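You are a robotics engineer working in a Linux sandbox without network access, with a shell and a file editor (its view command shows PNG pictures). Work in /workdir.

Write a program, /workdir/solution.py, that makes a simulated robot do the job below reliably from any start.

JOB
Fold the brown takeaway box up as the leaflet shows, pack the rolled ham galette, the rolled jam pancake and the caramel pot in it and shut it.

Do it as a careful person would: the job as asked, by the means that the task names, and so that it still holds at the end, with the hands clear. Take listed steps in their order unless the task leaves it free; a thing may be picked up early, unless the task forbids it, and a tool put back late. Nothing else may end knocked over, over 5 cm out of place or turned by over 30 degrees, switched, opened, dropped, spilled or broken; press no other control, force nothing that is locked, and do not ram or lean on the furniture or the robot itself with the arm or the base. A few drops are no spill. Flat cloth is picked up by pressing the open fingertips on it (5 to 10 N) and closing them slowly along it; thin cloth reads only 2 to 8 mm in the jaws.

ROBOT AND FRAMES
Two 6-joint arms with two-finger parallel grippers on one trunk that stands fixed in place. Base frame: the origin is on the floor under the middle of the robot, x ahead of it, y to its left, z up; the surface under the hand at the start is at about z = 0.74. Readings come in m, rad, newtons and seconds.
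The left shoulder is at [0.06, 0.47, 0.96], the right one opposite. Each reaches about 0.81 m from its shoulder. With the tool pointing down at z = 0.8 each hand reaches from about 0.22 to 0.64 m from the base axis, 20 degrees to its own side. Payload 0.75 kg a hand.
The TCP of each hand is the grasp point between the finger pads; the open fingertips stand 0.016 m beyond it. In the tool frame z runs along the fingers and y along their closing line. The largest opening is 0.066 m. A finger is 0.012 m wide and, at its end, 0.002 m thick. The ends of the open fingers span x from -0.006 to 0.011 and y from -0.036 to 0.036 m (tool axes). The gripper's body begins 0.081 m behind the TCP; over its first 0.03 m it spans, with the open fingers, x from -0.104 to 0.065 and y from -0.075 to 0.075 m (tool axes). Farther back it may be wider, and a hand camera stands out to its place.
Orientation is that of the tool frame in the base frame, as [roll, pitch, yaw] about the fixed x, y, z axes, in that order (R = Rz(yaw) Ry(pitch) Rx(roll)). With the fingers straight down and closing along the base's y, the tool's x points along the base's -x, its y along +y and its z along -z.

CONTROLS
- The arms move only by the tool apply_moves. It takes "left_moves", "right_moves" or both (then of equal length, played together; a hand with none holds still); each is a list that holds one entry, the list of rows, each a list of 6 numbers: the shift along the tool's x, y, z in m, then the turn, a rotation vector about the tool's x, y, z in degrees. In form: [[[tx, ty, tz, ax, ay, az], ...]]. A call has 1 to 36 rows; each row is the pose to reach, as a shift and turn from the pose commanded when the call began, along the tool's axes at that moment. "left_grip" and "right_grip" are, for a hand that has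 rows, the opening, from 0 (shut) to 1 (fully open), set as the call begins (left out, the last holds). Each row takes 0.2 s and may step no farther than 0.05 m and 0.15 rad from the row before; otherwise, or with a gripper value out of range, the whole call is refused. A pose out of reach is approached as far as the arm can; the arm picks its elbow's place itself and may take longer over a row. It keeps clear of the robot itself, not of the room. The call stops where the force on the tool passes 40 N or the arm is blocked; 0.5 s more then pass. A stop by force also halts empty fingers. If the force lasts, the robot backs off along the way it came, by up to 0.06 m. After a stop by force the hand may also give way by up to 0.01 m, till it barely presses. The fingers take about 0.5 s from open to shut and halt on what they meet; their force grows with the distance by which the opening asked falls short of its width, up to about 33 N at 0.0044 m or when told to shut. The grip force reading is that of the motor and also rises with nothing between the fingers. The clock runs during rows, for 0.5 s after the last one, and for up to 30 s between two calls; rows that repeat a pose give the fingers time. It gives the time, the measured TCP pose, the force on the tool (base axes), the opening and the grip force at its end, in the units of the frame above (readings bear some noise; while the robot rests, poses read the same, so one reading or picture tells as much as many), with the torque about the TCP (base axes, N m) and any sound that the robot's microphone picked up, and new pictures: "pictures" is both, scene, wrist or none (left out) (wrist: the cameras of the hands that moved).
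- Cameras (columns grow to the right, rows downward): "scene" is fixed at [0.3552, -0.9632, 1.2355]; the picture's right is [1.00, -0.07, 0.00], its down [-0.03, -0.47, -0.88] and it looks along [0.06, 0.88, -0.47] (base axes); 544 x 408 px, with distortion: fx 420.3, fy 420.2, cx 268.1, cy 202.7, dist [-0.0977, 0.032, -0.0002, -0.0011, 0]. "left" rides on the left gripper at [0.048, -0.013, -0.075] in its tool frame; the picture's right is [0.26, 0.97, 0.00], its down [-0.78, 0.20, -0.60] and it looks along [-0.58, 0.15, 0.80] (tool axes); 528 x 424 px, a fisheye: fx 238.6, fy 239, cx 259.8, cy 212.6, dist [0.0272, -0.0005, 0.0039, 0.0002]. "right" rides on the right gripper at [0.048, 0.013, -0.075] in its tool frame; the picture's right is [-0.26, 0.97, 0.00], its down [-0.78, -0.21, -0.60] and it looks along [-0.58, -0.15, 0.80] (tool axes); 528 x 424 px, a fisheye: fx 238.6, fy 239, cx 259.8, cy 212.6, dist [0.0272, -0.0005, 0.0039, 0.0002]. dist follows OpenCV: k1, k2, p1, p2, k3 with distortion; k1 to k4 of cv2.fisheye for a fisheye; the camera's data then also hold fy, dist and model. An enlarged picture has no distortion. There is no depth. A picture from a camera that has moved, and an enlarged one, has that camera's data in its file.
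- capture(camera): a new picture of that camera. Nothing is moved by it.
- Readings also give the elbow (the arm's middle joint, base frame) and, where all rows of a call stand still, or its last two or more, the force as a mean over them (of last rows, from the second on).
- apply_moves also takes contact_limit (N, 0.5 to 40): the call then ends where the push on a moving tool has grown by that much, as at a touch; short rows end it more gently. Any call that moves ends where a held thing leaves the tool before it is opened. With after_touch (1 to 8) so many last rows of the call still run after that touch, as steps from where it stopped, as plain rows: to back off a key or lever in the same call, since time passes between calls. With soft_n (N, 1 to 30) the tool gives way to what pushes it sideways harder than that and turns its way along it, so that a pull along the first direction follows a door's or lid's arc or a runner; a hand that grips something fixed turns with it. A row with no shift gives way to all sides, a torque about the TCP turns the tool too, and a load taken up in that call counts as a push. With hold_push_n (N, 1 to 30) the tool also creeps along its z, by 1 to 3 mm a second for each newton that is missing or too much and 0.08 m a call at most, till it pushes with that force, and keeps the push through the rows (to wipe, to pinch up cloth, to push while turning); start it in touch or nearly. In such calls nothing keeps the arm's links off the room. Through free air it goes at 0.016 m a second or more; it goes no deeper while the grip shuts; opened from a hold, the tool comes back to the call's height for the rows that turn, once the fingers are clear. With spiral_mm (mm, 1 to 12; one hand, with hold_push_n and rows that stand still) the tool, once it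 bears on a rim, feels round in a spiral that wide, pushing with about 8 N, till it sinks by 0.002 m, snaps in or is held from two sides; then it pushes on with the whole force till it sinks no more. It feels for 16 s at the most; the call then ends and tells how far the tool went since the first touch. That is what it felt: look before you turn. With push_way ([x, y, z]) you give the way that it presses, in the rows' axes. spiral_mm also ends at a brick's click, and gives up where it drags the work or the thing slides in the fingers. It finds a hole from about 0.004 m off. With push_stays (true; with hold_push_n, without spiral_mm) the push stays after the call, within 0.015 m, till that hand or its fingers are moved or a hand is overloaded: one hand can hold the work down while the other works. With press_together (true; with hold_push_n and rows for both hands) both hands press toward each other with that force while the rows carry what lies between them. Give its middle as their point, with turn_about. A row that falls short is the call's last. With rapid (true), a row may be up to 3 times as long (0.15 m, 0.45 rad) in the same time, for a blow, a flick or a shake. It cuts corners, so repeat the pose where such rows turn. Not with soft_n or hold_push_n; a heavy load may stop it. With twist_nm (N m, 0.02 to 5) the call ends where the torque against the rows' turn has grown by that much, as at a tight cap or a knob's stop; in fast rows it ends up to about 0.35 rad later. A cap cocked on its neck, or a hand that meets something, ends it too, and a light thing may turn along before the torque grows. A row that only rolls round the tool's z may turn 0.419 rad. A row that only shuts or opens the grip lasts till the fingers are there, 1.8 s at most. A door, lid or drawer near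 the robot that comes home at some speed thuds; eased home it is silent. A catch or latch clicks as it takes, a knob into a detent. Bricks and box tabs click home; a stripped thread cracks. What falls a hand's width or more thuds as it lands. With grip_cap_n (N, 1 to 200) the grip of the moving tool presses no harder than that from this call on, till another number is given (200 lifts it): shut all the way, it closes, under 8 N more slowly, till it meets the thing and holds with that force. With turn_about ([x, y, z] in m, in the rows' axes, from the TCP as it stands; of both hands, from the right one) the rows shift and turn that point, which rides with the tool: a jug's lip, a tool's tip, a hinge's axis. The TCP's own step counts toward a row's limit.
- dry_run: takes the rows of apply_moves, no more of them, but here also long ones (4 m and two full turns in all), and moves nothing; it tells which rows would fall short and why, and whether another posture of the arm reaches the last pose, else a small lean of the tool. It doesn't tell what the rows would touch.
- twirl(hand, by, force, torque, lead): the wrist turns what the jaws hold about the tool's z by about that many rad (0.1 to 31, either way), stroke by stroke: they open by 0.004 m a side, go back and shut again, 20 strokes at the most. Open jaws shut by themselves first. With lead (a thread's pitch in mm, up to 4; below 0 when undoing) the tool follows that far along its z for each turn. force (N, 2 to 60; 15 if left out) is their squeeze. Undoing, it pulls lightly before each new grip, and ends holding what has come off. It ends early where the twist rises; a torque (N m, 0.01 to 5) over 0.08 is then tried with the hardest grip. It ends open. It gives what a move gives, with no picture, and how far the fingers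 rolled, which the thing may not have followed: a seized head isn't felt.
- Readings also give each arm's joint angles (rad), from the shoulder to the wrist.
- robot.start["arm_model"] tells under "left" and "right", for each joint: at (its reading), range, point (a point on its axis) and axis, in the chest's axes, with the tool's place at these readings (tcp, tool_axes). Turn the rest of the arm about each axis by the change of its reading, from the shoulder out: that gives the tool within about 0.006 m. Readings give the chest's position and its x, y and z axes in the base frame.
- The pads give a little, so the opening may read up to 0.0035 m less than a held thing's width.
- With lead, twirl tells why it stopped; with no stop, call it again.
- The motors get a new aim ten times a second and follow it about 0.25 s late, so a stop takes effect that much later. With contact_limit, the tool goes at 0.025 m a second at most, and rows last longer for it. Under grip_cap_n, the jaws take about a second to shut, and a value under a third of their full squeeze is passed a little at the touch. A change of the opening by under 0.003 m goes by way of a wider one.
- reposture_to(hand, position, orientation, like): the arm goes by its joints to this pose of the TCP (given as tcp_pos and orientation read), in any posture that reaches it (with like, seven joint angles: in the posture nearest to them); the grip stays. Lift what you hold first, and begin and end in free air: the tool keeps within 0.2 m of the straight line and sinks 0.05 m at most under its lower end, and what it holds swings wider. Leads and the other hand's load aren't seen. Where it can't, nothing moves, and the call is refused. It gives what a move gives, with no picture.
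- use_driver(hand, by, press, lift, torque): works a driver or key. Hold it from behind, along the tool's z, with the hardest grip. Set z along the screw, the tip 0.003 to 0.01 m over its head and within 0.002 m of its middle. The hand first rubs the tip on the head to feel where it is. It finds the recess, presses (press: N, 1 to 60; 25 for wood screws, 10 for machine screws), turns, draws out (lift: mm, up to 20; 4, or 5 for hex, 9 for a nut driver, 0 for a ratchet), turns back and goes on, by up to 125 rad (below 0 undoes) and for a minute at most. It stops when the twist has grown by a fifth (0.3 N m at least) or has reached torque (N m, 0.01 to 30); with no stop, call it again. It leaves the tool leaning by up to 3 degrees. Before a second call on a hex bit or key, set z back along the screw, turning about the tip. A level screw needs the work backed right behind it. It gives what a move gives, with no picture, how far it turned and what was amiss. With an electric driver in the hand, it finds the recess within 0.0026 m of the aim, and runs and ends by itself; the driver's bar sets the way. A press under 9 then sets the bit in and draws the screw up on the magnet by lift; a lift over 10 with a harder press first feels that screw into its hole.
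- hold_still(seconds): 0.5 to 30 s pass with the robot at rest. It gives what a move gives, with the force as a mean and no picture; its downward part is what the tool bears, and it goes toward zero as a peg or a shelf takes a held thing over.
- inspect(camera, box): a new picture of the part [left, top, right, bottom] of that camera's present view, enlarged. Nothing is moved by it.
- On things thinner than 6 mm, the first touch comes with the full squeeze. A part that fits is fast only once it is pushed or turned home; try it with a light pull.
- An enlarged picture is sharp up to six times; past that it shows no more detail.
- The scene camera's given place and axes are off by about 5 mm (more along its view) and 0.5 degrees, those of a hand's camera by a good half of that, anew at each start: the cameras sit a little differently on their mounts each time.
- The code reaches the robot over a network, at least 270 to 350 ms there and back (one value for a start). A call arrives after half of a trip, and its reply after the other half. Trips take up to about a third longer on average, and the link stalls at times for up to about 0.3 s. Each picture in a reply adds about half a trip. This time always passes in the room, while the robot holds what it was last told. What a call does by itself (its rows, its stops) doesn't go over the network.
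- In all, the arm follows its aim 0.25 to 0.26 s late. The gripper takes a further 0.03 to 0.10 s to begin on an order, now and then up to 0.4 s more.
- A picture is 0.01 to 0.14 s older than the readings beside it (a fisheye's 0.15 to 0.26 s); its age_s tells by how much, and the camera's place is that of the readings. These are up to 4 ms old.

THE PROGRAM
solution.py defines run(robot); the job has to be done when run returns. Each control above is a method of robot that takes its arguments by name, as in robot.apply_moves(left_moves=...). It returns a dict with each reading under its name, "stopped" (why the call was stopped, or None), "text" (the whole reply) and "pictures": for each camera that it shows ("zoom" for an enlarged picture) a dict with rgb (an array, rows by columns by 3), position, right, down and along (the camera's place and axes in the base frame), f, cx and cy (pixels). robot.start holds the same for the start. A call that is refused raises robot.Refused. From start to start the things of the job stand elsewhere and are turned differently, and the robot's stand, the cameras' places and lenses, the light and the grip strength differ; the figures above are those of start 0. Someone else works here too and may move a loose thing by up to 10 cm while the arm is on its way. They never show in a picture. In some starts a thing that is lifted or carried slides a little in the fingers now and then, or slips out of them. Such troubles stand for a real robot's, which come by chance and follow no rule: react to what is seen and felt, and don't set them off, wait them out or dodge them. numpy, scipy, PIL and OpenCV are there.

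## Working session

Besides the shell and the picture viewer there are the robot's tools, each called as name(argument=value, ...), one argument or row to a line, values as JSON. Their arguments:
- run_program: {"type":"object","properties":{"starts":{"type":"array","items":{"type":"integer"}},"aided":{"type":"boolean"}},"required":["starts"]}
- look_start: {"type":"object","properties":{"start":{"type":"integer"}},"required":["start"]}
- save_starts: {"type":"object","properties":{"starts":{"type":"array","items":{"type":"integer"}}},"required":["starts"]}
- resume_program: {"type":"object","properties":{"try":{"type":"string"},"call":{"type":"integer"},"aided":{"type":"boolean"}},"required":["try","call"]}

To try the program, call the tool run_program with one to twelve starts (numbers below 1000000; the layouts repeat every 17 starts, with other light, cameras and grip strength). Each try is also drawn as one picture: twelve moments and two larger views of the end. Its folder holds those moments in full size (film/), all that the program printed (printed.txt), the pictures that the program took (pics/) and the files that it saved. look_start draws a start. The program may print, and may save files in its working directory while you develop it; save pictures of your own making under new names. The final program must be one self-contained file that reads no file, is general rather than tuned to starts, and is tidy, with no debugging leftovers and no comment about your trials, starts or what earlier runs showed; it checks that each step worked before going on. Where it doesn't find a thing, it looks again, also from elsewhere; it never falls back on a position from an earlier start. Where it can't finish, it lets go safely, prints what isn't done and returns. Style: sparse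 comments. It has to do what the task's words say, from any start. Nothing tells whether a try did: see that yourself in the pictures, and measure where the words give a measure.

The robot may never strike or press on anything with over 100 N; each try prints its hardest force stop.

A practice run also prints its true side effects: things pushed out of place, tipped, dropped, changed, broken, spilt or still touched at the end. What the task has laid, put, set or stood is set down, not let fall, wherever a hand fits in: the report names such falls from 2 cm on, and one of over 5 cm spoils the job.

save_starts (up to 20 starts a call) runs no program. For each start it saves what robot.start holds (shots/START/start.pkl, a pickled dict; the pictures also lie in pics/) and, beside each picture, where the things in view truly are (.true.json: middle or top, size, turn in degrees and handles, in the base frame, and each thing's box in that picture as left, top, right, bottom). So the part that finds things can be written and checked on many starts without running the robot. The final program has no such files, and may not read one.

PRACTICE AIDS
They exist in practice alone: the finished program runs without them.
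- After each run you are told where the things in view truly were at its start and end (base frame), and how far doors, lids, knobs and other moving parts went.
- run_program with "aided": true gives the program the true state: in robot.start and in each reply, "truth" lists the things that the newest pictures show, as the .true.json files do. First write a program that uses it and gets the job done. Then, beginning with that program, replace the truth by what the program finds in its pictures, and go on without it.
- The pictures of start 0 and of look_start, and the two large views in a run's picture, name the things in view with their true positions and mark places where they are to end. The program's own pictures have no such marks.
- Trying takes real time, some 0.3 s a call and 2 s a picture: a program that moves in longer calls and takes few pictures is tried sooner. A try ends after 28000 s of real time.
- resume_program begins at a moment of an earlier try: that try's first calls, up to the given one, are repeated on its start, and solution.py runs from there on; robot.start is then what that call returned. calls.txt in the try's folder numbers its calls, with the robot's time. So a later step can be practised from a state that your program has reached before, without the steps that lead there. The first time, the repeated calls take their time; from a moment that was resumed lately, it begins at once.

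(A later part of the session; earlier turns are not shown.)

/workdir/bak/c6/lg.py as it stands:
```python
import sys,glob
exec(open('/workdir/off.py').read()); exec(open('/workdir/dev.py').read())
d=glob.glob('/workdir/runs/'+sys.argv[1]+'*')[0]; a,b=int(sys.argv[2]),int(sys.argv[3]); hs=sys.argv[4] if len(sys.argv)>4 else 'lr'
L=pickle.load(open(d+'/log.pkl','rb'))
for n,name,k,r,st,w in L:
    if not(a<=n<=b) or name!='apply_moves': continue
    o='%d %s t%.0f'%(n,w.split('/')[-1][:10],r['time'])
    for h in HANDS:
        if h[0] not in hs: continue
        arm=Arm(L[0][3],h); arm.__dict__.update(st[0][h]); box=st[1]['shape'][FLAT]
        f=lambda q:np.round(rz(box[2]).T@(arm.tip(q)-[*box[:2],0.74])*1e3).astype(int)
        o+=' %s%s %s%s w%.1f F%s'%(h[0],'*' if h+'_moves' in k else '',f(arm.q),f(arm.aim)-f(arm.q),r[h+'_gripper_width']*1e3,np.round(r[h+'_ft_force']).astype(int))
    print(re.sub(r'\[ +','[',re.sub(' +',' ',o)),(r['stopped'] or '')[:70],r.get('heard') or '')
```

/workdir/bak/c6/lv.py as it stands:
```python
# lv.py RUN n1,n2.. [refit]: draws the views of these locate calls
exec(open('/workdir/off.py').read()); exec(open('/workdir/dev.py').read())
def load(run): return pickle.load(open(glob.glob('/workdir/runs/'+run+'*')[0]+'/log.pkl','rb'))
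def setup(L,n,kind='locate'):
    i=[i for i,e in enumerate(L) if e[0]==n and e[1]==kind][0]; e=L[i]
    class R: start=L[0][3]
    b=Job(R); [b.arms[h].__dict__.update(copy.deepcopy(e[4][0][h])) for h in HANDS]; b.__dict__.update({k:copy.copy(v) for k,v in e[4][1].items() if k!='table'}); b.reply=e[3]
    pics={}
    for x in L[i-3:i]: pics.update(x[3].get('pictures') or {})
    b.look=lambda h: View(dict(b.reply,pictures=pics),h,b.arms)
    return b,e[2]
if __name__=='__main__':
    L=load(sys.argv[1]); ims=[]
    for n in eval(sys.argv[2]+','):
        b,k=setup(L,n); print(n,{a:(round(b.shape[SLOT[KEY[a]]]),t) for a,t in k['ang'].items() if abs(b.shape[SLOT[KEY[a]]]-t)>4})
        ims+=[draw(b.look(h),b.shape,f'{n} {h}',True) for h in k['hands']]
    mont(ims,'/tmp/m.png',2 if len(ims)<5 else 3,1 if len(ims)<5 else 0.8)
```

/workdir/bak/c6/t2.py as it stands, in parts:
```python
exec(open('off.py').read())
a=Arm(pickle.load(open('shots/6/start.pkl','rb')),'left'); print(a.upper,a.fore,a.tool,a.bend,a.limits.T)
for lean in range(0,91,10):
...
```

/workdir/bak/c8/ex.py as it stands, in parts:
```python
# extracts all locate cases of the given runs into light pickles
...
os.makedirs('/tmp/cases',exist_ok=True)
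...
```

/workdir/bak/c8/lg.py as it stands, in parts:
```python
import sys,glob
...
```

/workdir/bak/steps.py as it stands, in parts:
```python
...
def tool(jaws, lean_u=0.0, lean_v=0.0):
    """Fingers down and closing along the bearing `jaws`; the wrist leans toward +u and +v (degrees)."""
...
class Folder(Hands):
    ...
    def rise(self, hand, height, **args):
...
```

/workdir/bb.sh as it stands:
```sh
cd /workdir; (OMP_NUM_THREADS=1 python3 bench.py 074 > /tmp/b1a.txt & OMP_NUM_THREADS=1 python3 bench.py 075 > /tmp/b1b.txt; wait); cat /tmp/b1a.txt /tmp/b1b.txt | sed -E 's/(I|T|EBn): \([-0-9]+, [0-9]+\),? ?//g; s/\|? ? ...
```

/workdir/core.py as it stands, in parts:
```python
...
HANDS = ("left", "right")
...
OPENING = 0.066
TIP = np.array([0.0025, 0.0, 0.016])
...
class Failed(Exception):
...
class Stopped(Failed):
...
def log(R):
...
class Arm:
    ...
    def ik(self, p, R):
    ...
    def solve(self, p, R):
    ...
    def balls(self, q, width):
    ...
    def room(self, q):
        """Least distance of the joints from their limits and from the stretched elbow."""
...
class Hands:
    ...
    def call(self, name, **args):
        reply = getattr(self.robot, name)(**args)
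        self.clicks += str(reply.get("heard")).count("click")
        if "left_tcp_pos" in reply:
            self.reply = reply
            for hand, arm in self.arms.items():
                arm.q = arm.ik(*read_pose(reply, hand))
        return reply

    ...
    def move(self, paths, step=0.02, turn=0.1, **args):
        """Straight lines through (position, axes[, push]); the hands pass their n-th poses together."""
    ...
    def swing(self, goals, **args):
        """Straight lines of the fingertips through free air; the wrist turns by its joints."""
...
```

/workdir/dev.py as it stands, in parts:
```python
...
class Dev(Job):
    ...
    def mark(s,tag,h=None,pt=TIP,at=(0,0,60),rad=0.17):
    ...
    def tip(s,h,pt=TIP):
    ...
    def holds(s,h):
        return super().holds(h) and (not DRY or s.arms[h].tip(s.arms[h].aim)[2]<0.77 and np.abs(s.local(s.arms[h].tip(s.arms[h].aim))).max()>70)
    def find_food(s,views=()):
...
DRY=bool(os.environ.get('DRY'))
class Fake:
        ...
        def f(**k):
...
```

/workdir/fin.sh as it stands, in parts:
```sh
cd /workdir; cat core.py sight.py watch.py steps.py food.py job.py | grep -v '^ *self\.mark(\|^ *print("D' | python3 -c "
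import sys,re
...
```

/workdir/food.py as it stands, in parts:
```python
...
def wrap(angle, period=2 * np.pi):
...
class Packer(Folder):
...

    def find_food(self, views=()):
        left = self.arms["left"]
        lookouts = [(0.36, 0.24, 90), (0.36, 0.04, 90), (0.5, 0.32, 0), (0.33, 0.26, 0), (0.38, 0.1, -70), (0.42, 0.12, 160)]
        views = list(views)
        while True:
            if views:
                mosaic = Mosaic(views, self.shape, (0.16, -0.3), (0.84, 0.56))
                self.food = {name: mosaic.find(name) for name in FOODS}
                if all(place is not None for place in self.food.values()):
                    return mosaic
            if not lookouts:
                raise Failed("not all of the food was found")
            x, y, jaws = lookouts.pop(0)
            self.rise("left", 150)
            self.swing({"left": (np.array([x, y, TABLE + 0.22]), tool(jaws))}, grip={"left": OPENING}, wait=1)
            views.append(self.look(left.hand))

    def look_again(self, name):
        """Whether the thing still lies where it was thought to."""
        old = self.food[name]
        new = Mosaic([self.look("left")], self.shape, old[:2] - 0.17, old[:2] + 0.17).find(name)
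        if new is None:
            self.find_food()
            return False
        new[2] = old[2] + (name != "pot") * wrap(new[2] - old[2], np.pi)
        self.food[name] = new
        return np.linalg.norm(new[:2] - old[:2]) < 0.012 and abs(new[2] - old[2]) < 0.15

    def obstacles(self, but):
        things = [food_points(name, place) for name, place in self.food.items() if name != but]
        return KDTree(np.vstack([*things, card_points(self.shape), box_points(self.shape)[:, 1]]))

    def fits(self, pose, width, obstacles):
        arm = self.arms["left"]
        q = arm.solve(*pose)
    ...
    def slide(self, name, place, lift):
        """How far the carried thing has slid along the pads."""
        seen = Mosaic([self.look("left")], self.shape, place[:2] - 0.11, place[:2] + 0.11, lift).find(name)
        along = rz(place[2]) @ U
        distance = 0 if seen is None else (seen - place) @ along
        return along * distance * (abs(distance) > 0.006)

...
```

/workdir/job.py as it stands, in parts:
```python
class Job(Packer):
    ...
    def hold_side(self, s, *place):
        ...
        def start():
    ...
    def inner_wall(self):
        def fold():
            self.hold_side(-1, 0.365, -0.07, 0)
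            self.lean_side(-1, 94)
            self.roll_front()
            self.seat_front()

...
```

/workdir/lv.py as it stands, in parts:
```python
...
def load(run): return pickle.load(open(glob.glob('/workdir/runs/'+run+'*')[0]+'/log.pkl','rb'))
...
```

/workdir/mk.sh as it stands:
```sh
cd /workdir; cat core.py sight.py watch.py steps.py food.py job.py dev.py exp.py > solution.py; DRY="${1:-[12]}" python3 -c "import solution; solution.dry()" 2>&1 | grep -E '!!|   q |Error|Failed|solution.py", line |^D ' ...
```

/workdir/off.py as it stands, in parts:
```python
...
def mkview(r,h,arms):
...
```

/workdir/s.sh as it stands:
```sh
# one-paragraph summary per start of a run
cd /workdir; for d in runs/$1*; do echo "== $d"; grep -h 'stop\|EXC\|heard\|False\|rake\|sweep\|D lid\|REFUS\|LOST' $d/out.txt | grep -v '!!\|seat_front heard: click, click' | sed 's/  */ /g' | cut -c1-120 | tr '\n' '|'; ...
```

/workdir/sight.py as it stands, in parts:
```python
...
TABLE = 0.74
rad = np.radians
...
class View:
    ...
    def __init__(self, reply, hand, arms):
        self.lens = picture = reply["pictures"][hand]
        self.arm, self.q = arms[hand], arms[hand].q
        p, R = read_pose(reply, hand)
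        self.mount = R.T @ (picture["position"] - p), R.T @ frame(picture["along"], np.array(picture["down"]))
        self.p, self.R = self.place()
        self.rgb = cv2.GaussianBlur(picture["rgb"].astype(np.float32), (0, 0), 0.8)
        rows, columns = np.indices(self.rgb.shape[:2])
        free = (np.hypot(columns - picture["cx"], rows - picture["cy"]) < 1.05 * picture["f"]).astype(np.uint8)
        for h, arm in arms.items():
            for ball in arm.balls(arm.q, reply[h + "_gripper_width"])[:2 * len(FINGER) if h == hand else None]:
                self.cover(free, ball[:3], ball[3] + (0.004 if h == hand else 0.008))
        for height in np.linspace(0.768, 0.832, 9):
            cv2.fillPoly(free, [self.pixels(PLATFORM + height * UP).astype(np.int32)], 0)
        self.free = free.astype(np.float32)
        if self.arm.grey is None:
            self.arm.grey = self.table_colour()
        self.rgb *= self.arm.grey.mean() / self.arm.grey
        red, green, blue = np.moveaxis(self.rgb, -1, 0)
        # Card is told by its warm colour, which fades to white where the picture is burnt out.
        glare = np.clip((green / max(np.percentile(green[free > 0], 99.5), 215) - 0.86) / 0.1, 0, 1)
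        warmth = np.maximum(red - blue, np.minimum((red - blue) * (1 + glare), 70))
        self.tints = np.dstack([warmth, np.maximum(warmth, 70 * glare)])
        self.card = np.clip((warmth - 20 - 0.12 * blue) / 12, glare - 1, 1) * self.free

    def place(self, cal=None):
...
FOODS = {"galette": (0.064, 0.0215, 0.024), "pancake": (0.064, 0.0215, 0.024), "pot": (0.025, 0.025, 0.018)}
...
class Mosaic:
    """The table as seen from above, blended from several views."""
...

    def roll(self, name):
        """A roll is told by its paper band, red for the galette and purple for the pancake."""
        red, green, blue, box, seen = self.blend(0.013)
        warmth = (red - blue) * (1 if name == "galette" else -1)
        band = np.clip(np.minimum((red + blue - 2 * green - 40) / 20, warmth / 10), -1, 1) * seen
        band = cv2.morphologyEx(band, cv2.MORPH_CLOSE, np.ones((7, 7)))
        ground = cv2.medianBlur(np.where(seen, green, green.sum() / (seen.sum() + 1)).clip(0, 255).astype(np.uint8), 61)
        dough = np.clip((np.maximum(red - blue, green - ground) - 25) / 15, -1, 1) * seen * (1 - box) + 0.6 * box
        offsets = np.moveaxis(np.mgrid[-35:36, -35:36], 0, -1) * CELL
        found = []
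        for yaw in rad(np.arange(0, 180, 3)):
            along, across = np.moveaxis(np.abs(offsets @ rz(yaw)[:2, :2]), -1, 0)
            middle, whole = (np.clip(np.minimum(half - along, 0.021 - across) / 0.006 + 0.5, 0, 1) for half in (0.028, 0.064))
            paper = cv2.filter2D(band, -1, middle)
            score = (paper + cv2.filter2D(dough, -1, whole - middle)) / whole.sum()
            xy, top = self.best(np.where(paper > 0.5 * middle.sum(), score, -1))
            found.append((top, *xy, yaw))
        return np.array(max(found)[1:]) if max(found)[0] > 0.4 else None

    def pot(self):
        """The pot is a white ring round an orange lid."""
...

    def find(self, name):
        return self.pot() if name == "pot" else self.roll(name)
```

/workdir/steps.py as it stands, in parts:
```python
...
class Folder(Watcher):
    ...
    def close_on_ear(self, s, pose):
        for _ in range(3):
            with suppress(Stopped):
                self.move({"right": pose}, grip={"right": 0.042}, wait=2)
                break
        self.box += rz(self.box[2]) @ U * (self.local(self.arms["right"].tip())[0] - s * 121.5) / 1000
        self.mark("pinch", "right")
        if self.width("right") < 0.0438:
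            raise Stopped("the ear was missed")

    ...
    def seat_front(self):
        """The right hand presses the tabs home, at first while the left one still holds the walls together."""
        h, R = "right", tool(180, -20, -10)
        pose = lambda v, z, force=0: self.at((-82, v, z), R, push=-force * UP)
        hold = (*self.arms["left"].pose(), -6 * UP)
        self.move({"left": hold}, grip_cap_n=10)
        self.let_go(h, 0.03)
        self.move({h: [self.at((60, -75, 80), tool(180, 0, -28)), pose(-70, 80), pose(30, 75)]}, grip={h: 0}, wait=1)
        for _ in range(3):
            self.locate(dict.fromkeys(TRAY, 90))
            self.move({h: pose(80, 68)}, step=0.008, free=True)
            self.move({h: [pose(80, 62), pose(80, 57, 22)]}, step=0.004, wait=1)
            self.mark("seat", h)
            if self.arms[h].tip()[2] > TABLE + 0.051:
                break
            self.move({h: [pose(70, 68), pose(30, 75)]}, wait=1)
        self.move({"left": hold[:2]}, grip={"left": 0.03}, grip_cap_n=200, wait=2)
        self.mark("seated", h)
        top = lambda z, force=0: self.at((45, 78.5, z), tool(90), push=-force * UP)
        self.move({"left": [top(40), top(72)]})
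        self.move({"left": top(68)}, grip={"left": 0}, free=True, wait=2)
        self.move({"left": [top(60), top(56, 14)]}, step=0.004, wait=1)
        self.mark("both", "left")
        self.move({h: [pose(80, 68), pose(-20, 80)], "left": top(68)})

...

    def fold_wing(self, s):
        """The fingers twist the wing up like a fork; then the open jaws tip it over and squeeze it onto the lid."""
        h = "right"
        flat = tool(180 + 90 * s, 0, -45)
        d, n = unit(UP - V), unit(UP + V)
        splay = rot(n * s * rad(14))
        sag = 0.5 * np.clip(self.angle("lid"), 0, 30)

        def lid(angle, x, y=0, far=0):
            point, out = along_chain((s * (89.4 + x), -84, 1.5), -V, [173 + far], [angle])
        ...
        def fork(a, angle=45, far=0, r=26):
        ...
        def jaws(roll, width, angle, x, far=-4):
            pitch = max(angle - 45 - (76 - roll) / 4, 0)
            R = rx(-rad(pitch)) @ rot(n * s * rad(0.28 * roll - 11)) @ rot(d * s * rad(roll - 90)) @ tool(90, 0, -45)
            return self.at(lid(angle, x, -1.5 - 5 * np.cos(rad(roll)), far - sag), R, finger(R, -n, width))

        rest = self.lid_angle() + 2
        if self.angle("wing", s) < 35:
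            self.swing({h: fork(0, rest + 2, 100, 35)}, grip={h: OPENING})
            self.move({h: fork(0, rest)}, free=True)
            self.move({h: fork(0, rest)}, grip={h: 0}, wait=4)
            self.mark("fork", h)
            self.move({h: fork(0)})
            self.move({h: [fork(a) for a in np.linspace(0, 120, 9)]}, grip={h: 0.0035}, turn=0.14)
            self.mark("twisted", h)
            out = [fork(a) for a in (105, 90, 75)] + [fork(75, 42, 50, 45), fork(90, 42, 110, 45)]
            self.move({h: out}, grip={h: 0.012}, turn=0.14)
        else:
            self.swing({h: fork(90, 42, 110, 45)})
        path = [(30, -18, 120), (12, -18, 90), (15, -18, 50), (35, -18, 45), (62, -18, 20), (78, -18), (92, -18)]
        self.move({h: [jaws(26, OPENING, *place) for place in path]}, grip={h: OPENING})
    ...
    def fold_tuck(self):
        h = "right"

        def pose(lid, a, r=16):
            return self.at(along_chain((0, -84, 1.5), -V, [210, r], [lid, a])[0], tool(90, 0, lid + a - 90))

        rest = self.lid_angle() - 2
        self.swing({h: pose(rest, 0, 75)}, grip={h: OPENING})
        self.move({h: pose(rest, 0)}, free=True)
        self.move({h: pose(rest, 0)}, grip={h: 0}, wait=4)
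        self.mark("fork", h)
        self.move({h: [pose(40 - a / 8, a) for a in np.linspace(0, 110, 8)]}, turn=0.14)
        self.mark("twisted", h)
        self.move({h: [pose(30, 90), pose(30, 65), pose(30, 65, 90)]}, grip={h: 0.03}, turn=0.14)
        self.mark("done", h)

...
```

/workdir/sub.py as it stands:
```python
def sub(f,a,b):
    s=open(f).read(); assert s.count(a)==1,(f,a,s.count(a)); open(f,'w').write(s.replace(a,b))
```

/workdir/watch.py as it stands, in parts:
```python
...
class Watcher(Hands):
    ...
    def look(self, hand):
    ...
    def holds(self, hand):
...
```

```bash
cd /workdir; python3 lg.py 075_start63 200 210; python3 lg.py 075_start63 231 234; cat > t.py <<'E'
exec(open('/workdir/lv.py').read().split("if __name__")[0])
for d in sorted(glob.glob('runs/074*')+glob.glob('runs/075*')):
    L=pickle.load(open(d+'/log.pkl','rb'))
    class R: start=L[0][3]
    b=Job(R)
    for e in L:
        if e[1]=='apply_moves' and 'seat_front' in e[5] and e[4][0]['right']['push'][2]<-20 and 'right_moves' in e[2]:
            [b.arms[h].__dict__.update(copy.deepcopy(e[4][0][h])) for h in HANDS]
            if 'reach' in e[3]['text']: print([l for l in e[3]['text'].split('\n') if 'reach' in l])
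            o=[]
            for nominal in (0,1):
                if nominal:
                    for a in b.arms.values(): a.cal=a.cal*0
                A,B=[a.balls(a.ik(*a.cmd) if nominal else a.q,0.0) for a in b.arms.values()]
                D=np.linalg.norm(A[:,None,:3]-B[:,:3],axis=2)-A[:,None,3]-B[:,3]; o+=[round(D.min()*1e3),np.unravel_index(D.argmin(),D.shape)]
            print(d[-7:],e[0],*o)
E
python3 t.py
```

```text
200 let_go t438 l [10 80 10][0 0 0] w8.5 F[4 -4 4] r* [98 -20 12][0 0 0] w29.8 F[2 2 -4]  
201 let_go t440 l [10 80 10][0 0 0] w8.5 F[4 -5 3] r* [97 -20 75][1 0 0] w29.8 F[0 1 -7]  
202 seat_front t445 l [10 80 10][0 0 0] w8.5 F[4 -3 3] r* [-83 29 74][1 1 1] w0.0 F[-3 -10 0]  
205 seat_front t449 l [9 81 10][1 0 0] w8.5 F[3 -4 4] r* [-83 78 67][1 2 1] w0.0 F[-3 -8 3]  
206 seat_front t451 l [10 81 9][0 0 1] w8.7 F[2 -3 2] r* [-82 79 55][0 1 2] w0.0 F[0 1 23]  
209 withdraw t455 l [9 81 9][1 0 1] w8.5 F[7 -9 3] r* [-82 79 57][0 -1 -3] w9.9 F[0 0 0]  
210 withdraw t456 l [9 81 9][1 0 1] w8.5 F[6 -8 4] r* [-96 74 92][0 -2 0] w20.0 F[5 13 -4]  
232 seat_front t496 l [15 81 14][0 0 -1] w8.7 F[7 -10 -1] r* [-82 79 68][0 1 0] w0.0 F[-2 -11 1]  
233 seat_front t498 l [15 82 13][0 -1 0] w8.8 F[7 -8 -1] r* [-82 78 54][0 2 3] w0.0 F[0 -1 22]  click, click
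start19 197 10 (62, 35) 12 (58, 42)
["right hand out of reach, approached as far as the arm can: row 6 (row 6: the arm would meet the robot's body; short by 0.005 m and 0.017 rad)"]
start24 254 10 (62, 35) 6 (62, 50)
start27 207 7 (62, 35) 0 (62, 42)
start30 210 7 (62, 35) 18 (62, 42)
start31 209 7 (62, 35) 18 (62, 33)
start32 210 4 (62, 35) 5 (58, 42)
start33 219 8 (62, 35) 0 (62, 50)
start39 197 5 (62, 35) 4 (62, 50)
["right hand out of reach, approached as far as the arm can: row 6 (row 6: the arm would meet the robot's body; short by 0.012 m and 0.017 rad)"]
start45 220 11 (62, 35) 14 (62, 50)
start51 209 19 (62, 35) -4 (62, 42)
start54 222 19 (62, 35) 2 (62, 42)
start55 190 18 (62, 35) 21 (58, 42)
start59 207 21 (62, 35) 1 (62, 50)
start60 217 18 (62, 35) 23 (62, 42)
["right hand out of reach, approached as far as the arm can: row 6 (row 6: the arm would meet the robot's body; short by 0.009 m and 0.017 rad)"]
start63 206 20 (62, 35) 17 (62, 42)
["right hand out of reach, approached as far as the arm can: row 6 (row 6: the arm would meet the robot's body; short by 0.009 m and 0.017 rad)"]
start63 233 25 (62, 34) 18 (62, 42)
start65 219 18 (62, 35) 27 (62, 42)
```

```bash
cd /workdir; python3 - <<'E'
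from sub import sub
sub('job.py','self.hold_side(-1, 0.365, -0.07, 0)','self.hold_side(-1, 0.38, -0.07, 0)')
sub('steps.py','''            self.move({h: [pose(80, 62), pose(80, 57, 22)]}, step=0.004, wait=1)
''','''            with suppress(Stopped):
                self.move({h: [pose(80, 62), pose(80, 57, 22)]}, step=0.004, wait=1)
''')
sub('steps.py','''            self.move({h: fork(0, rest)}, free=True)
            self.move({h: fork(0, rest)}, grip={h: 0}, wait=4)
            self.mark("fork", h)
''','''            self.take_flap(fork(0, rest))
''')
sub('steps.py','''        self.move({h: pose(rest, 0)}, free=True)
        self.move({h: pose(rest, 0)}, grip={h: 0}, wait=4)
        self.mark("fork", h)
''','''        self.take_flap(pose(rest, 0))
''')
sub('steps.py','''    def fold_wing(self, s):
''','''    def take_flap(self, pose):
        self.move({"right": pose}, free=True)
        self.move({"right": pose}, grip={"right": 0}, wait=4)
        self.mark("fork", "right")
        if not self.holds("right"):
            raise Stopped("the flap was missed")

    def fold_wing(self, s):
''')
s=open('food.py').read()
a=s.index('    def find_food('); b=s.index('    def obstacles(')
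s=s[:a]+'''    def find_food(self, views=()):
        """Looks from one place after the other (x, y, jaw bearing, lean) till each thing has been seen."""
        lookouts = [(0.36, 0.24, 90, 0), (0.6, 0.24, 270, -32), (0.36, 0.04, 90, 0), (0.5, 0.32, 0, 0),
                    (0.33, 0.26, 0, 0), (0.45, 0.1, -70, -20), (0.42, 0.12, 160, 0)]
        views, newest, found = list(views), views, {}
        while True:
            for some in filter(None, (newest, views)):
                mosaic = Mosaic(some, self.shape, (0.16, -0.3), (0.84, 0.56))
                found.update({name: place for name in FOODS.keys() - found if (place := mosaic.find(name)) is not None})
            if len(found) == len(FOODS):
                self.food = {name: found[name] for name in FOODS}
                return mosaic
            if not lookouts:
                raise Failed("not all of the food was found")
            x, y, *posture = lookouts.pop(0)
            self.rise("left", 150)
            self.swing({"left": (np.array([x, y, TABLE + 0.22]), tool(*posture))}, grip={"left": OPENING}, wait=1)
            newest = [self.look("left")]
            views += newest

    def look_again(self, name):
        """Whether the thing still lies where it was thought to."""
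        old, arm = self.food[name], self.arms["left"]
        new = Mosaic([self.look("left")], self.shape, old[:2] - 0.17, old[:2] + 0.17).find(name, old[2])
        if new is None:
            pose = arm.pose(arm.aim)
            self.find_food()
            self.swing({"left": pose})
            new = self.food[name]
        new[2] = old[2] + (name != "pot") * wrap(new[2] - old[2], np.pi)
        self.food[name] = new
        return np.linalg.norm(new[:2] - old[:2]) < 0.012 and abs(new[2] - old[2]) < 0.15

'''+s[b:]
s=s.replace('place[:2] + 0.11, lift).find(name)','place[:2] + 0.11, lift).find(name, place[2])')
open('food.py','w').write(s)
sub('sight.py','def roll(self, name):','def roll(self, name, likely):')
sub('sight.py','found.append((top, *xy, yaw))','found.append((top - 0.1 * np.abs(np.sin(yaw - likely)).sum(), *xy, yaw))')
sub('sight.py','''    def find(self, name):
        return self.pot() if name == "pot" else self.roll(name)''','''    def find(self, name, *yaw):
        return self.pot() if name == "pot" else self.roll(name, np.array(yaw))''')
E
cat > t.py <<'E'
exec(open('/workdir/lv.py').read().split("if __name__")[0])
s=pickle.load(open('shots/6/start.pkl','rb'))
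class R: start=s
b=Job(R); a=b.arms['left']
prev=a.q
for x,y,*p in [(0.36, 0.24, 90, 0), (0.6, 0.24, 270, -32), (0.36, 0.04, 90, 0), (0.5, 0.32, 0, 0),(0.33, 0.26, 0, 0), (0.45, 0.1, -70, -20), (0.42, 0.12, 160, 0)]:
    q=a.solve(np.array([x,y,TABLE+.22]),tool(*p)); ta,tb=a.tip(prev),a.tip(q)
    rm=min(a.room(a.solve(ta+(tb-ta)*t-a.pose(prev+(q-prev)*t)[1]@TIP,a.pose(prev+(q-prev)*t)[1])) for t in np.linspace(0,1,20))
    print(q.round(2),round(a.room(q),2),round(rm,2)); prev=q
# re-run every single-view food look
for d in sorted(glob.glob('runs/074*')+glob.glob('runs/075*')):
    L=pickle.load(open(d+'/log.pkl','rb')); out=[]
    class R: start=L[0][3]
    b=Job(R)
    for m in re.finditer(r'^F(\d+) (galette|pancake) .* err (\S+) (\S+) (\S+)',open(d+'/out.txt').read(),re.M):
        i=[i for i,e in enumerate(L) if e[0]==int(m[1])][0]; e=L[i]; rep=[x[3] for x in L[:i] if 'left_tcp_pos' in x[3]][-1]
        [b.arms[h].__dict__.update(copy.deepcopy(e[4][0][h])) for h in HANDS]; b.__dict__.update(e[4][1])
        v=mkview(dict(rep,pictures=e[3]['pictures']),'left',b.arms); old=b.food[m[2]]; t=e[4][1]['tfood'][m[2]]
        new=Mosaic([v],b.shape,old[:2]-.17,old[:2]+.17).find(m[2],old[2])
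        if new is None: out.append(m[1]+' none'); continue
        er=np.r_[(new[:2]-t[:2])*1e3,np.degrees(wrap(new[2]-rad(t[3]),np.pi))].round().astype(int)
        if np.abs(er).max()>5 or abs(int(m[5]))>5: out.append('%s%s %s (was %s)'%(m[2][0],m[1],er,m[5]))
    print(d[-2:],*out)
E
python3 t.py
```

```text
[-0.65  0.11  1.77  0.    1.26 -0.65] 0.94 0.61
[-0.49  0.51  1.28  0.33  0.88  2.51] 0.55 0.55
[-0.96  0.63  0.97  0.    1.54 -0.96] 0.57 0.55
[-0.33  0.39  1.36  0.    1.39  1.24] 0.81 0.57
[-0.66 -0.    1.91  0.    1.23  0.91] 0.97 0.81
[-0.86  0.49  1.24  0.28  1.19  1.86] 0.73 0.73
[-0.77  0.53  1.13  0.    1.48 -1.99] 0.69 0.69Traceback (most recent call last):
  File "/workdir/t.py", line 19, in <module>
    new=Mosaic([v],b.shape,old[:2]-.17,old[:2]+.17).find(m[2],old[2])
                           ~~~^^^^
TypeError: 'NoneType' object is not subscriptable
```

```bash
cd /workdir; sed -i 's/^        new=Mosaic/        if old is None: continue\n        new=Mosaic/; s/^    print(q.round.*/    prev=q/' t.py; python3 t.py
```

```text
19 g374 [  2 -14  -1] (was 0)
24 g384 [ 3 -6  0] (was 0)
27 g336 [ 1 -7  0] (was 0) g369 [6 3 0] (was 0)
30 p371 [2 1 4] (was 13)
31 g324 [ 6  3 -1] (was -1) g336 [ 2 -7 -2] (was -1) p370 [3 1 9] (was 12)
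32 p371 [2 3 0] (was 6)
33
35
39 g324 [-2 -7  1] (was 0)
45
51 p370 [ 4  3 11] (was 13)
54 g376 [ 0 -8 -1] (was 0)
55
57
59 g336 [ 0 -5  2] (was -58) g341 [  2  -3 -61] (was -1)
60 g378 [7 0 1] (was 1)
63
65 g379 [7 2 0] (was 0)
```

```bash
cd /workdir; sh mk.sh "[3,6]" | sort | uniq -c | sort -rn | head -30
```

```text
      6 D stop the flap was missed
      2 D lid 90.0 90.0 0
      1 D time 910
      1 D time 906
      1 D sweep [ 0.3868 -0.067   0.3351]
      1 D start 6
      1 D start 3
      1 D rake galette
      1 D carry pot [525. 143.  11.] -> [365. -30. 180.] lean 15 off -1 cpu 6
      1 D carry pot [355. 225. -90.] -> [365. -30. 180.] lean 15 off -1 cpu 3
      1 D carry pot [ 335.    2. -179.] -> [355. 225. -90.] lean 0 off 0 cpu 1
      1 D carry pancake [535. 225.  -0.] -> [314. -34.  90.] lean 7 off 0 cpu 3
      1 D carry pancake [376. 236. -68.] -> [314. -34.  90.] lean 7 off 0 cpu 5
      1 D carry pancake [266.  92.  -5.] -> [535. 225.  -0.] lean 0 off 0 cpu 1
      1 D carry galette [489.  60. 113.] -> [460. 135. 150.] lean 15 off -1 cpu 0
      1 D carry galette [460. 135. 150.] -> [416. -34.  90.] lean 24 off -2 cpu 3
      1 D carry galette [ 688.  187. -159.] -> [ 535.  255. -150.] lean 40 off 38 cpu 5
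      1 D carry galette [ 535.  255. -150.] -> [ 416.  -34. -270.] lean 24 off -2 cpu 5
      1   !! 99 fold/fold_ear {'arms': 10}
      1   !! 274 carry/carry {'lroom': 20}
      1   !! 273 carry/carry {'lroom': 12}
      1   !! 272 carry/carry {'lroom': 12}
      1   !! 271 carry/carry {'lroom': 27}
      1   !! 267 rake/rake {'lroom': 10}
      1   !! 129 fold/raise_front {'ltable': 11}
      1   !! 121 fold/fold_ear {'arms': 10}
      1   !! 107 fold/raise_front {'ltable': 11}
```

```bash
cd /workdir; python3 - <<'E'
from sub import sub
sub('dev.py',"and (not DRY or s.arms[h].tip(s.arms[h].aim)[2]<0.77","and (not DRY or any(f.name=='take_flap' for f in traceback.extract_stack()) or s.arms[h].tip(s.arms[h].aim)[2]<0.77")
E
cat > t.py <<'E'
exec(open('/workdir/lv.py').read().split("if __name__")[0])
from collections import defaultdict
W=defaultdict(list)
for d in sorted(glob.glob('runs/074*')+glob.glob('runs/075*')):
    L=pickle.load(open(d+'/log.pkl','rb'))
    for e in L:
        for h in HANDS:
            if e[1]=='apply_moves' and e[2].get(h+'_grip')==0: W[e[5].split('/')[-1],h].append(round(e[3][h+'_gripper_width']*1e3,1))
for k,v in W.items(): print(k,len(v),np.percentile(v,[0,2,10,50,90,100]))
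E
python3 t.py; sh mk.sh "[12]"
```

```text
('carry', 'left') 85 [ 0.    0.   42.5  42.8  48.56 49.1 ]
('hover', 'left') 51 [0. 0. 0. 0. 0. 0.]
('take_side', 'right') 53 [1.7  1.7  1.72 1.9  2.08 2.2 ]
('roll_front', 'left') 48 [ 0.    0.    0.    8.4  18.79 20.9 ]
('seat_front', 'right') 18 [0. 0. 0. 0. 0. 0.]
('seat_front', 'left') 13 [0. 0. 0. 0. 0. 0.]
('take_front', 'left') 40 [8.1  8.1  8.19 8.3  8.51 8.8 ]
('fold_wing', 'right') 68 [0.   1.8  2.   3.35 7.13 8.2 ]
('fold_tuck', 'right') 16 [1.7  1.7  1.75 1.85 1.95 2.2 ]
('', 'left') 2 [0. 0. 0. 0. 0. 0.]
('shut', 'right') 20 [0. 0. 0. 0. 0. 0.]
('shut', 'left') 20 [0. 0. 0. 0. 0. 0.]
('rake', 'left') 1 [0. 0. 0. 0. 0. 0.]
D start 12
D carry galette [539. 119.  26.] -> [520. 210. 270.] lean 7 off 0 cpu 0
D carry pot [336. 225. 149.] -> [340. 240. 300.] lean 0 off 0 cpu 1
  !! 111 fold/fold_ear {'arms': 10}
  !! 119 fold/raise_front {'ltable': 11}
D carry galette [520. 210. 270.] -> [416. -34. 450.] lean 24 off -2 cpu 2
D carry pancake [425. 163. -98.] -> [314. -34.  90.] lean 7 off 0 cpu 2
D carry pot [340. 240. 300.] -> [365. -30. 540.] lean 15 off -1 cpu 2
D lid 90.0 90.0 0
D time 903
```

run_program(
  starts=[54,57,68,70,71,72,74,75,78,79],
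  aided=true,
)

```text
start 54: the program ran to its end; ended at 754 s after 366 calls; force stops 0; side effects: none; picture: runs/076_start54/film.png
truly, at the start (base frame, m): brown takeaway box middle [0.35, -0.248, 0.741], turned 138.0 degrees; rolled ham galette middle [0.489, 0.06, 0.752], turned 113.0 degrees; brown takeaway box inside top [0.348, -0.249, 0.743], turned 138.0 degrees; rolled jam pancake middle [0.266, 0.092, 0.752], turned -5.0 degrees; caramel pot middle [0.335, 0.002, 0.749], turned -179.0 degrees; brown takeaway box left side middle [0.439, -0.329, 0.741], turned to -0.0 degrees (shut 90.0, open 0.0); brown takeaway box left back ear middle [0.365, -0.41, 0.741], turned to 0.0 degrees (shut 90.0, open 0.0); brown takeaway box left front ear middle [0.513, -0.247, 0.741], turned to -0.0 degrees (shut 90.0, open 0.0); brown takeaway box right front ear middle [0.334, -0.085, 0.741], turned to -0.0 degrees (shut 90.0, open 0.0); brown takeaway box back wall middle [0.275, -0.33, 0.741], turned to -0.0 degrees (shut 90.0, open 0.0); brown takeaway box front wall middle [0.424, -0.166, 0.741], turned to -0.0 degrees (shut 90.0, open 0.0); brown takeaway box wall top middle [0.444, -0.144, 0.741], turned to -0.0 degrees (shut 90.0, open 0.0); brown takeaway box inner wall middle [0.464, -0.122, 0.741], turned to -0.0 degrees (shut 90.0, open 0.0); brown takeaway box left lid wing middle [0.284, -0.485, 0.741], turned to 0.0 degrees (shut 90.0, open 0.0); brown takeaway box right side middle [0.26, -0.167, 0.741], turned to 0.0 degrees (shut 90.0, open 0.0); brown takeaway box lid middle [0.204, -0.408, 0.741], turned to -0.0 degrees (shut 90.0, open 0.0)
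truly, at the end (base frame, m): brown takeaway box middle [0.393, -0.071, 0.741], turned -179.0 degrees; rolled ham galette middle [0.444, 0.123, 0.752], turned 179.0 degrees; brown takeaway box inside top [0.393, -0.073, 0.743], turned -179.0 degrees; rolled jam pancake middle [0.422, 0.214, 0.752], turned 0.0 degrees; caramel pot middle [0.557, 0.245, 0.749], turned 180.0 degrees; brown takeaway box wall top middle [0.392, 0.01, 0.794], turned to 94.4 degrees (shut 90.0, open 0.0); brown takeaway box front wall middle [0.392, 0.013, 0.768], turned to 89.5 degrees (shut 90.0, open 0.0); brown takeaway box inner wall middle [0.392, 0.006, 0.768], turned to 84.8 degrees (shut 90.0, open 0.0); brown takeaway box lid middle [0.395, -0.287, 0.741], turned to 0.0 degrees (shut 90.0, open 0.0); brown takeaway box back wall middle [0.394, -0.182, 0.741], turned to -0.0 degrees (shut 90.0, open 0.0); brown takeaway box left back ear middle [0.489, -0.18, 0.768], turned to -0.8 degrees (shut 90.0, open 0.0); brown takeaway box right back ear middle [0.301, -0.182, 0.768], turned to 0.2 degrees (shut 90.0, open 0.0); brown takeaway box left lid wing middle [0.505, -0.29, 0.742], turned to 0.7 degrees (shut 90.0, open 0.0); brown takeaway box right lid wing middle [0.285, -0.292, 0.742], turned to 0.1 degrees (shut 90.0, open 0.0); brown takeaway box lid flap middle [0.396, -0.388, 0.742], turned to 0.0 degrees (shut 90.0, open 0.0); brown takeaway box left side middle [0.487, -0.07, 0.768], turned to 89.8 degrees (shut 90.0, open 0.0)
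truly, parts that move: brown takeaway box left side turns from 90 (shut) to 0 (open) degrees: -0 at the start, -0 to 135.2 on the way, 89.8 at the end; brown takeaway box left back ear turns from 90 (shut) to 0 (open) degrees: 0 at the start, -2.1 to 0.9 on the way, -0.8 at the end; brown takeaway box left front ear turns from 90 (shut) to 0 (open) degrees: -0 at the start, -1.3 to 136.8 on the way, 89.6 at the end; brown takeaway box right front ear turns from 90 (shut) to 0 (open) degrees: -0 at the start, -0 to 164 on the way, 89.6 at the end; brown takeaway box back wall turns from 90 (shut) to 0 (open) degrees: -0 at the start, -1 to 0.8 on the way, -0 at the end; brown takeaway box front wall turns from 90 (shut) to 0 (open) degrees: -0 at the start, -0 to 90.9 on the way, 89.5 at the end; brown takeaway box wall top turns from 90 (shut) to 0 (open) degrees: -0 at the start, -0 to 96.2 on the way, 94.4 at the end; brown takeaway box inner wall turns from 90 (shut) to 0 (open) degrees: -0 at the start, -0 to 109.3 on the way, 84.8 at the end

start 57: the program ran to its end; ended at 1022 s after 481 calls; force stops 0; side effects: none; picture: runs/076_start57/film.png
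truly, at the start (base frame, m): brown takeaway box middle [0.387, -0.067, 0.741], turned -161.0 degrees; rolled ham galette middle [0.697, 0.179, 0.752], turned -130.0 degrees; brown takeaway box inside top [0.387, -0.069, 0.743], turned -161.0 degrees; rolled jam pancake middle [0.376, 0.236, 0.752], turned -68.0 degrees; caramel pot middle [0.525, 0.143, 0.749], turned 11.0 degrees; brown takeaway box right side middle [0.273, -0.107, 0.741], turned to 0.0 degrees (shut 90.0, open 0.0); brown takeaway box front wall middle [0.35, 0.038, 0.741], turned to -0.0 degrees (shut 90.0, open 0.0); brown takeaway box back wall middle [0.423, -0.172, 0.741], turned to -0.0 degrees (shut 90.0, open 0.0); brown takeaway box right front ear middle [0.237, -0.003, 0.741], turned to -0.0 degrees (shut 90.0, open 0.0); brown takeaway box right back ear middle [0.309, -0.211, 0.741], turned to 0.0 degrees (shut 90.0, open 0.0); brown takeaway box wall top middle [0.34, 0.066, 0.741], turned to -0.0 degrees (shut 90.0, open 0.0); brown takeaway box left side middle [0.501, -0.027, 0.741], turned to 0.0 degrees (shut 90.0, open 0.0); brown takeaway box inner wall middle [0.331, 0.094, 0.741], turned to -0.0 degrees (shut 90.0, open 0.0); brown takeaway box left front ear middle [0.464, 0.077, 0.741], turned to -0.0 degrees (shut 90.0, open 0.0); brown takeaway box left back ear middle [0.537, -0.131, 0.741], turned to 0.0 degrees (shut 90.0, open 0.0); brown takeaway box lid middle [0.458, -0.271, 0.741], turned to 0.0 degrees (shut 90.0, open 0.0)
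truly, at the end (base frame, m): brown takeaway box middle [0.381, -0.082, 0.741], turned -168.0 degrees; rolled ham galette middle [0.43, -0.07, 0.755], turned 101.0 degrees; brown takeaway box inside top [0.381, -0.083, 0.743], turned -168.0 degrees; rolled jam pancake middle [0.325, -0.055, 0.786], turned -82.0 degrees; caramel pot middle [0.502, 0.175, 0.749], turned 9.0 degrees; brown takeaway box lid flap middle [0.434, -0.342, 0.873], turned to 52.8 degrees (shut 90.0, open 0.0); brown takeaway box right lid wing middle [0.332, -0.286, 0.826], turned to 93.1 degrees (shut 90.0, open 0.0); brown takeaway box lid middle [0.421, -0.276, 0.807], turned to 8.3 degrees (shut 90.0, open 0.0); brown takeaway box left lid wing middle [0.505, -0.25, 0.826], turned to 93.0 degrees (shut 90.0, open 0.0); brown takeaway box left front ear middle [0.428, 0.011, 0.768], turned to 89.6 degrees (shut 90.0, open 0.0); brown takeaway box wall top middle [0.364, -0.002, 0.795], turned to 90.5 degrees (shut 90.0, open 0.0); brown takeaway box right back ear middle [0.333, -0.174, 0.768], turned to 89.7 degrees (shut 90.0, open 0.0); brown takeaway box back wall middle [0.402, -0.188, 0.753], turned to 25.0 degrees (shut 90.0, open 0.0); brown takeaway box front wall middle [0.364, 0.001, 0.768], turned to 89.5 degrees (shut 90.0, open 0.0); brown takeaway box inner wall middle [0.365, -0.006, 0.768], turned to 88.7 degrees (shut 90.0, open 0.0); brown takeaway box left side middle [0.473, -0.063, 0.768], turned to 89.4 degrees (shut 90.0, open 0.0)
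truly, parts that move: brown takeaway box right side turns from 90 (shut) to 0 (open) degrees: 0 at the start, 0 to 131.8 on the way, 89.3 at the end; brown takeaway box front wall turns from 90 (shut) to 0 (open) degrees: -0 at the start, -0 to 90.6 on the way, 89.5 at the end; brown takeaway box back wall turns from 90 (shut) to 0 (open) degrees: -0 at the start, -0.6 to 25 on the way, 25 at the end; brown takeaway box right front ear turns from 90 (shut) to 0 (open) degrees: -0 at the start, -0 to 160.4 on the way, 89.6 at the end; brown takeaway box right back ear turns from 90 (shut) to 0 (open) degrees: 0 at the start, -1.6 to 172 on the way, 89.7 at the end; brown takeaway box wall top turns from 90 (shut) to 0 (open) degrees: -0 at the start, -0 to 96.6 on the way, 90.5 at the end; brown takeaway box left side turns from 90 (shut) to 0 (open) degrees: 0 at the start, 0 to 135.4 on the way, 89.4 at the end; brown takeaway box inner wall turns from 90 (shut) to 0 (open) degrees: -0 at the start, -0 to 109 on the way, 88.7 at the end

start 68: the program ran to its end; ended at 1070 s after 457 calls; force stops 0; side effects: none; picture: runs/076_start68/film.png
truly, at the start (base frame, m): brown takeaway box middle [0.347, -0.168, 0.741], turned 171.0 degrees; rolled ham galette middle [0.456, 0.086, 0.752], turned -9.0 degrees; brown takeaway box inside top [0.346, -0.169, 0.743], turned 171.0 degrees; rolled jam pancake middle [0.381, 0.211, 0.752], turned 70.0 degrees; caramel pot middle [0.271, 0.222, 0.749], turned -9.0 degrees; brown takeaway box front wall middle [0.363, -0.058, 0.741], turned to -0.0 degrees (shut 90.0, open 0.0); brown takeaway box wall top middle [0.367, -0.028, 0.741], turned to -0.0 degrees (shut 90.0, open 0.0); brown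 takeaway box inner wall middle [0.372, 0.001, 0.741], turned to -0.0 degrees (shut 90.0, open 0.0); brown takeaway box right front ear middle [0.244, -0.041, 0.741], turned to -0.0 degrees (shut 90.0, open 0.0); brown takeaway box right side middle [0.227, -0.15, 0.741], turned to 0.0 degrees (shut 90.0, open 0.0); brown takeaway box left front ear middle [0.482, -0.077, 0.741], turned to -0.0 degrees (shut 90.0, open 0.0); brown takeaway box left side middle [0.466, -0.186, 0.741], turned to 0.0 degrees (shut 90.0, open 0.0); brown takeaway box back wall middle [0.33, -0.277, 0.741], turned to -0.0 degrees (shut 90.0, open 0.0); brown takeaway box right back ear middle [0.211, -0.258, 0.741], turned to 0.0 degrees (shut 90.0, open 0.0); brown takeaway box left back ear middle [0.449, -0.294, 0.741], turned to 0.0 degrees (shut 90.0, open 0.0); brown takeaway box lid middle [0.314, -0.381, 0.741], turned to 0.0 degrees (shut 90.0, open 0.0)
truly, at the end (base frame, m): brown takeaway box middle [0.373, -0.035, 0.741], turned 180.0 degrees; brown takeaway box wall top middle [0.374, 0.046, 0.795], turned to 90.1 degrees (shut 90.0, open 0.0); brown takeaway box right front ear middle [0.309, 0.046, 0.768], turned to 89.6 degrees (shut 90.0, open 0.0); brown takeaway box lid middle [0.373, -0.04, 0.792], turned to 91.9 degrees (shut 90.0, open 0.0); brown takeaway box right lid wing middle [0.285, -0.037, 0.771], turned to 93.9 degrees (shut 90.0, open 0.0); brown takeaway box right side middle [0.279, -0.035, 0.768], turned to 89.4 degrees (shut 90.0, open 0.0); brown takeaway box lid flap middle [0.374, 0.039, 0.768], turned to 86.9 degrees (shut 90.0, open 0.0); brown takeaway box inner wall middle [0.374, 0.042, 0.768], turned to 90.4 degrees (shut 90.0, open 0.0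); brown takeaway box front wall middle [0.374, 0.049, 0.768], turned to 89.5 degrees (shut 90.0, open 0.0); brown takeaway box right back ear middle [0.308, -0.116, 0.768], turned to 89.6 degrees (shut 90.0, open 0.0); brown takeaway box back wall middle [0.372, -0.119, 0.768], turned to 89.9 degrees (shut 90.0, open 0.0); brown takeaway box left side middle [0.467, -0.036, 0.768], turned to 89.4 degrees (shut 90.0, open 0.0); box leaflet middle [0.725, -0.267, 0.873], turned -83.0 degrees
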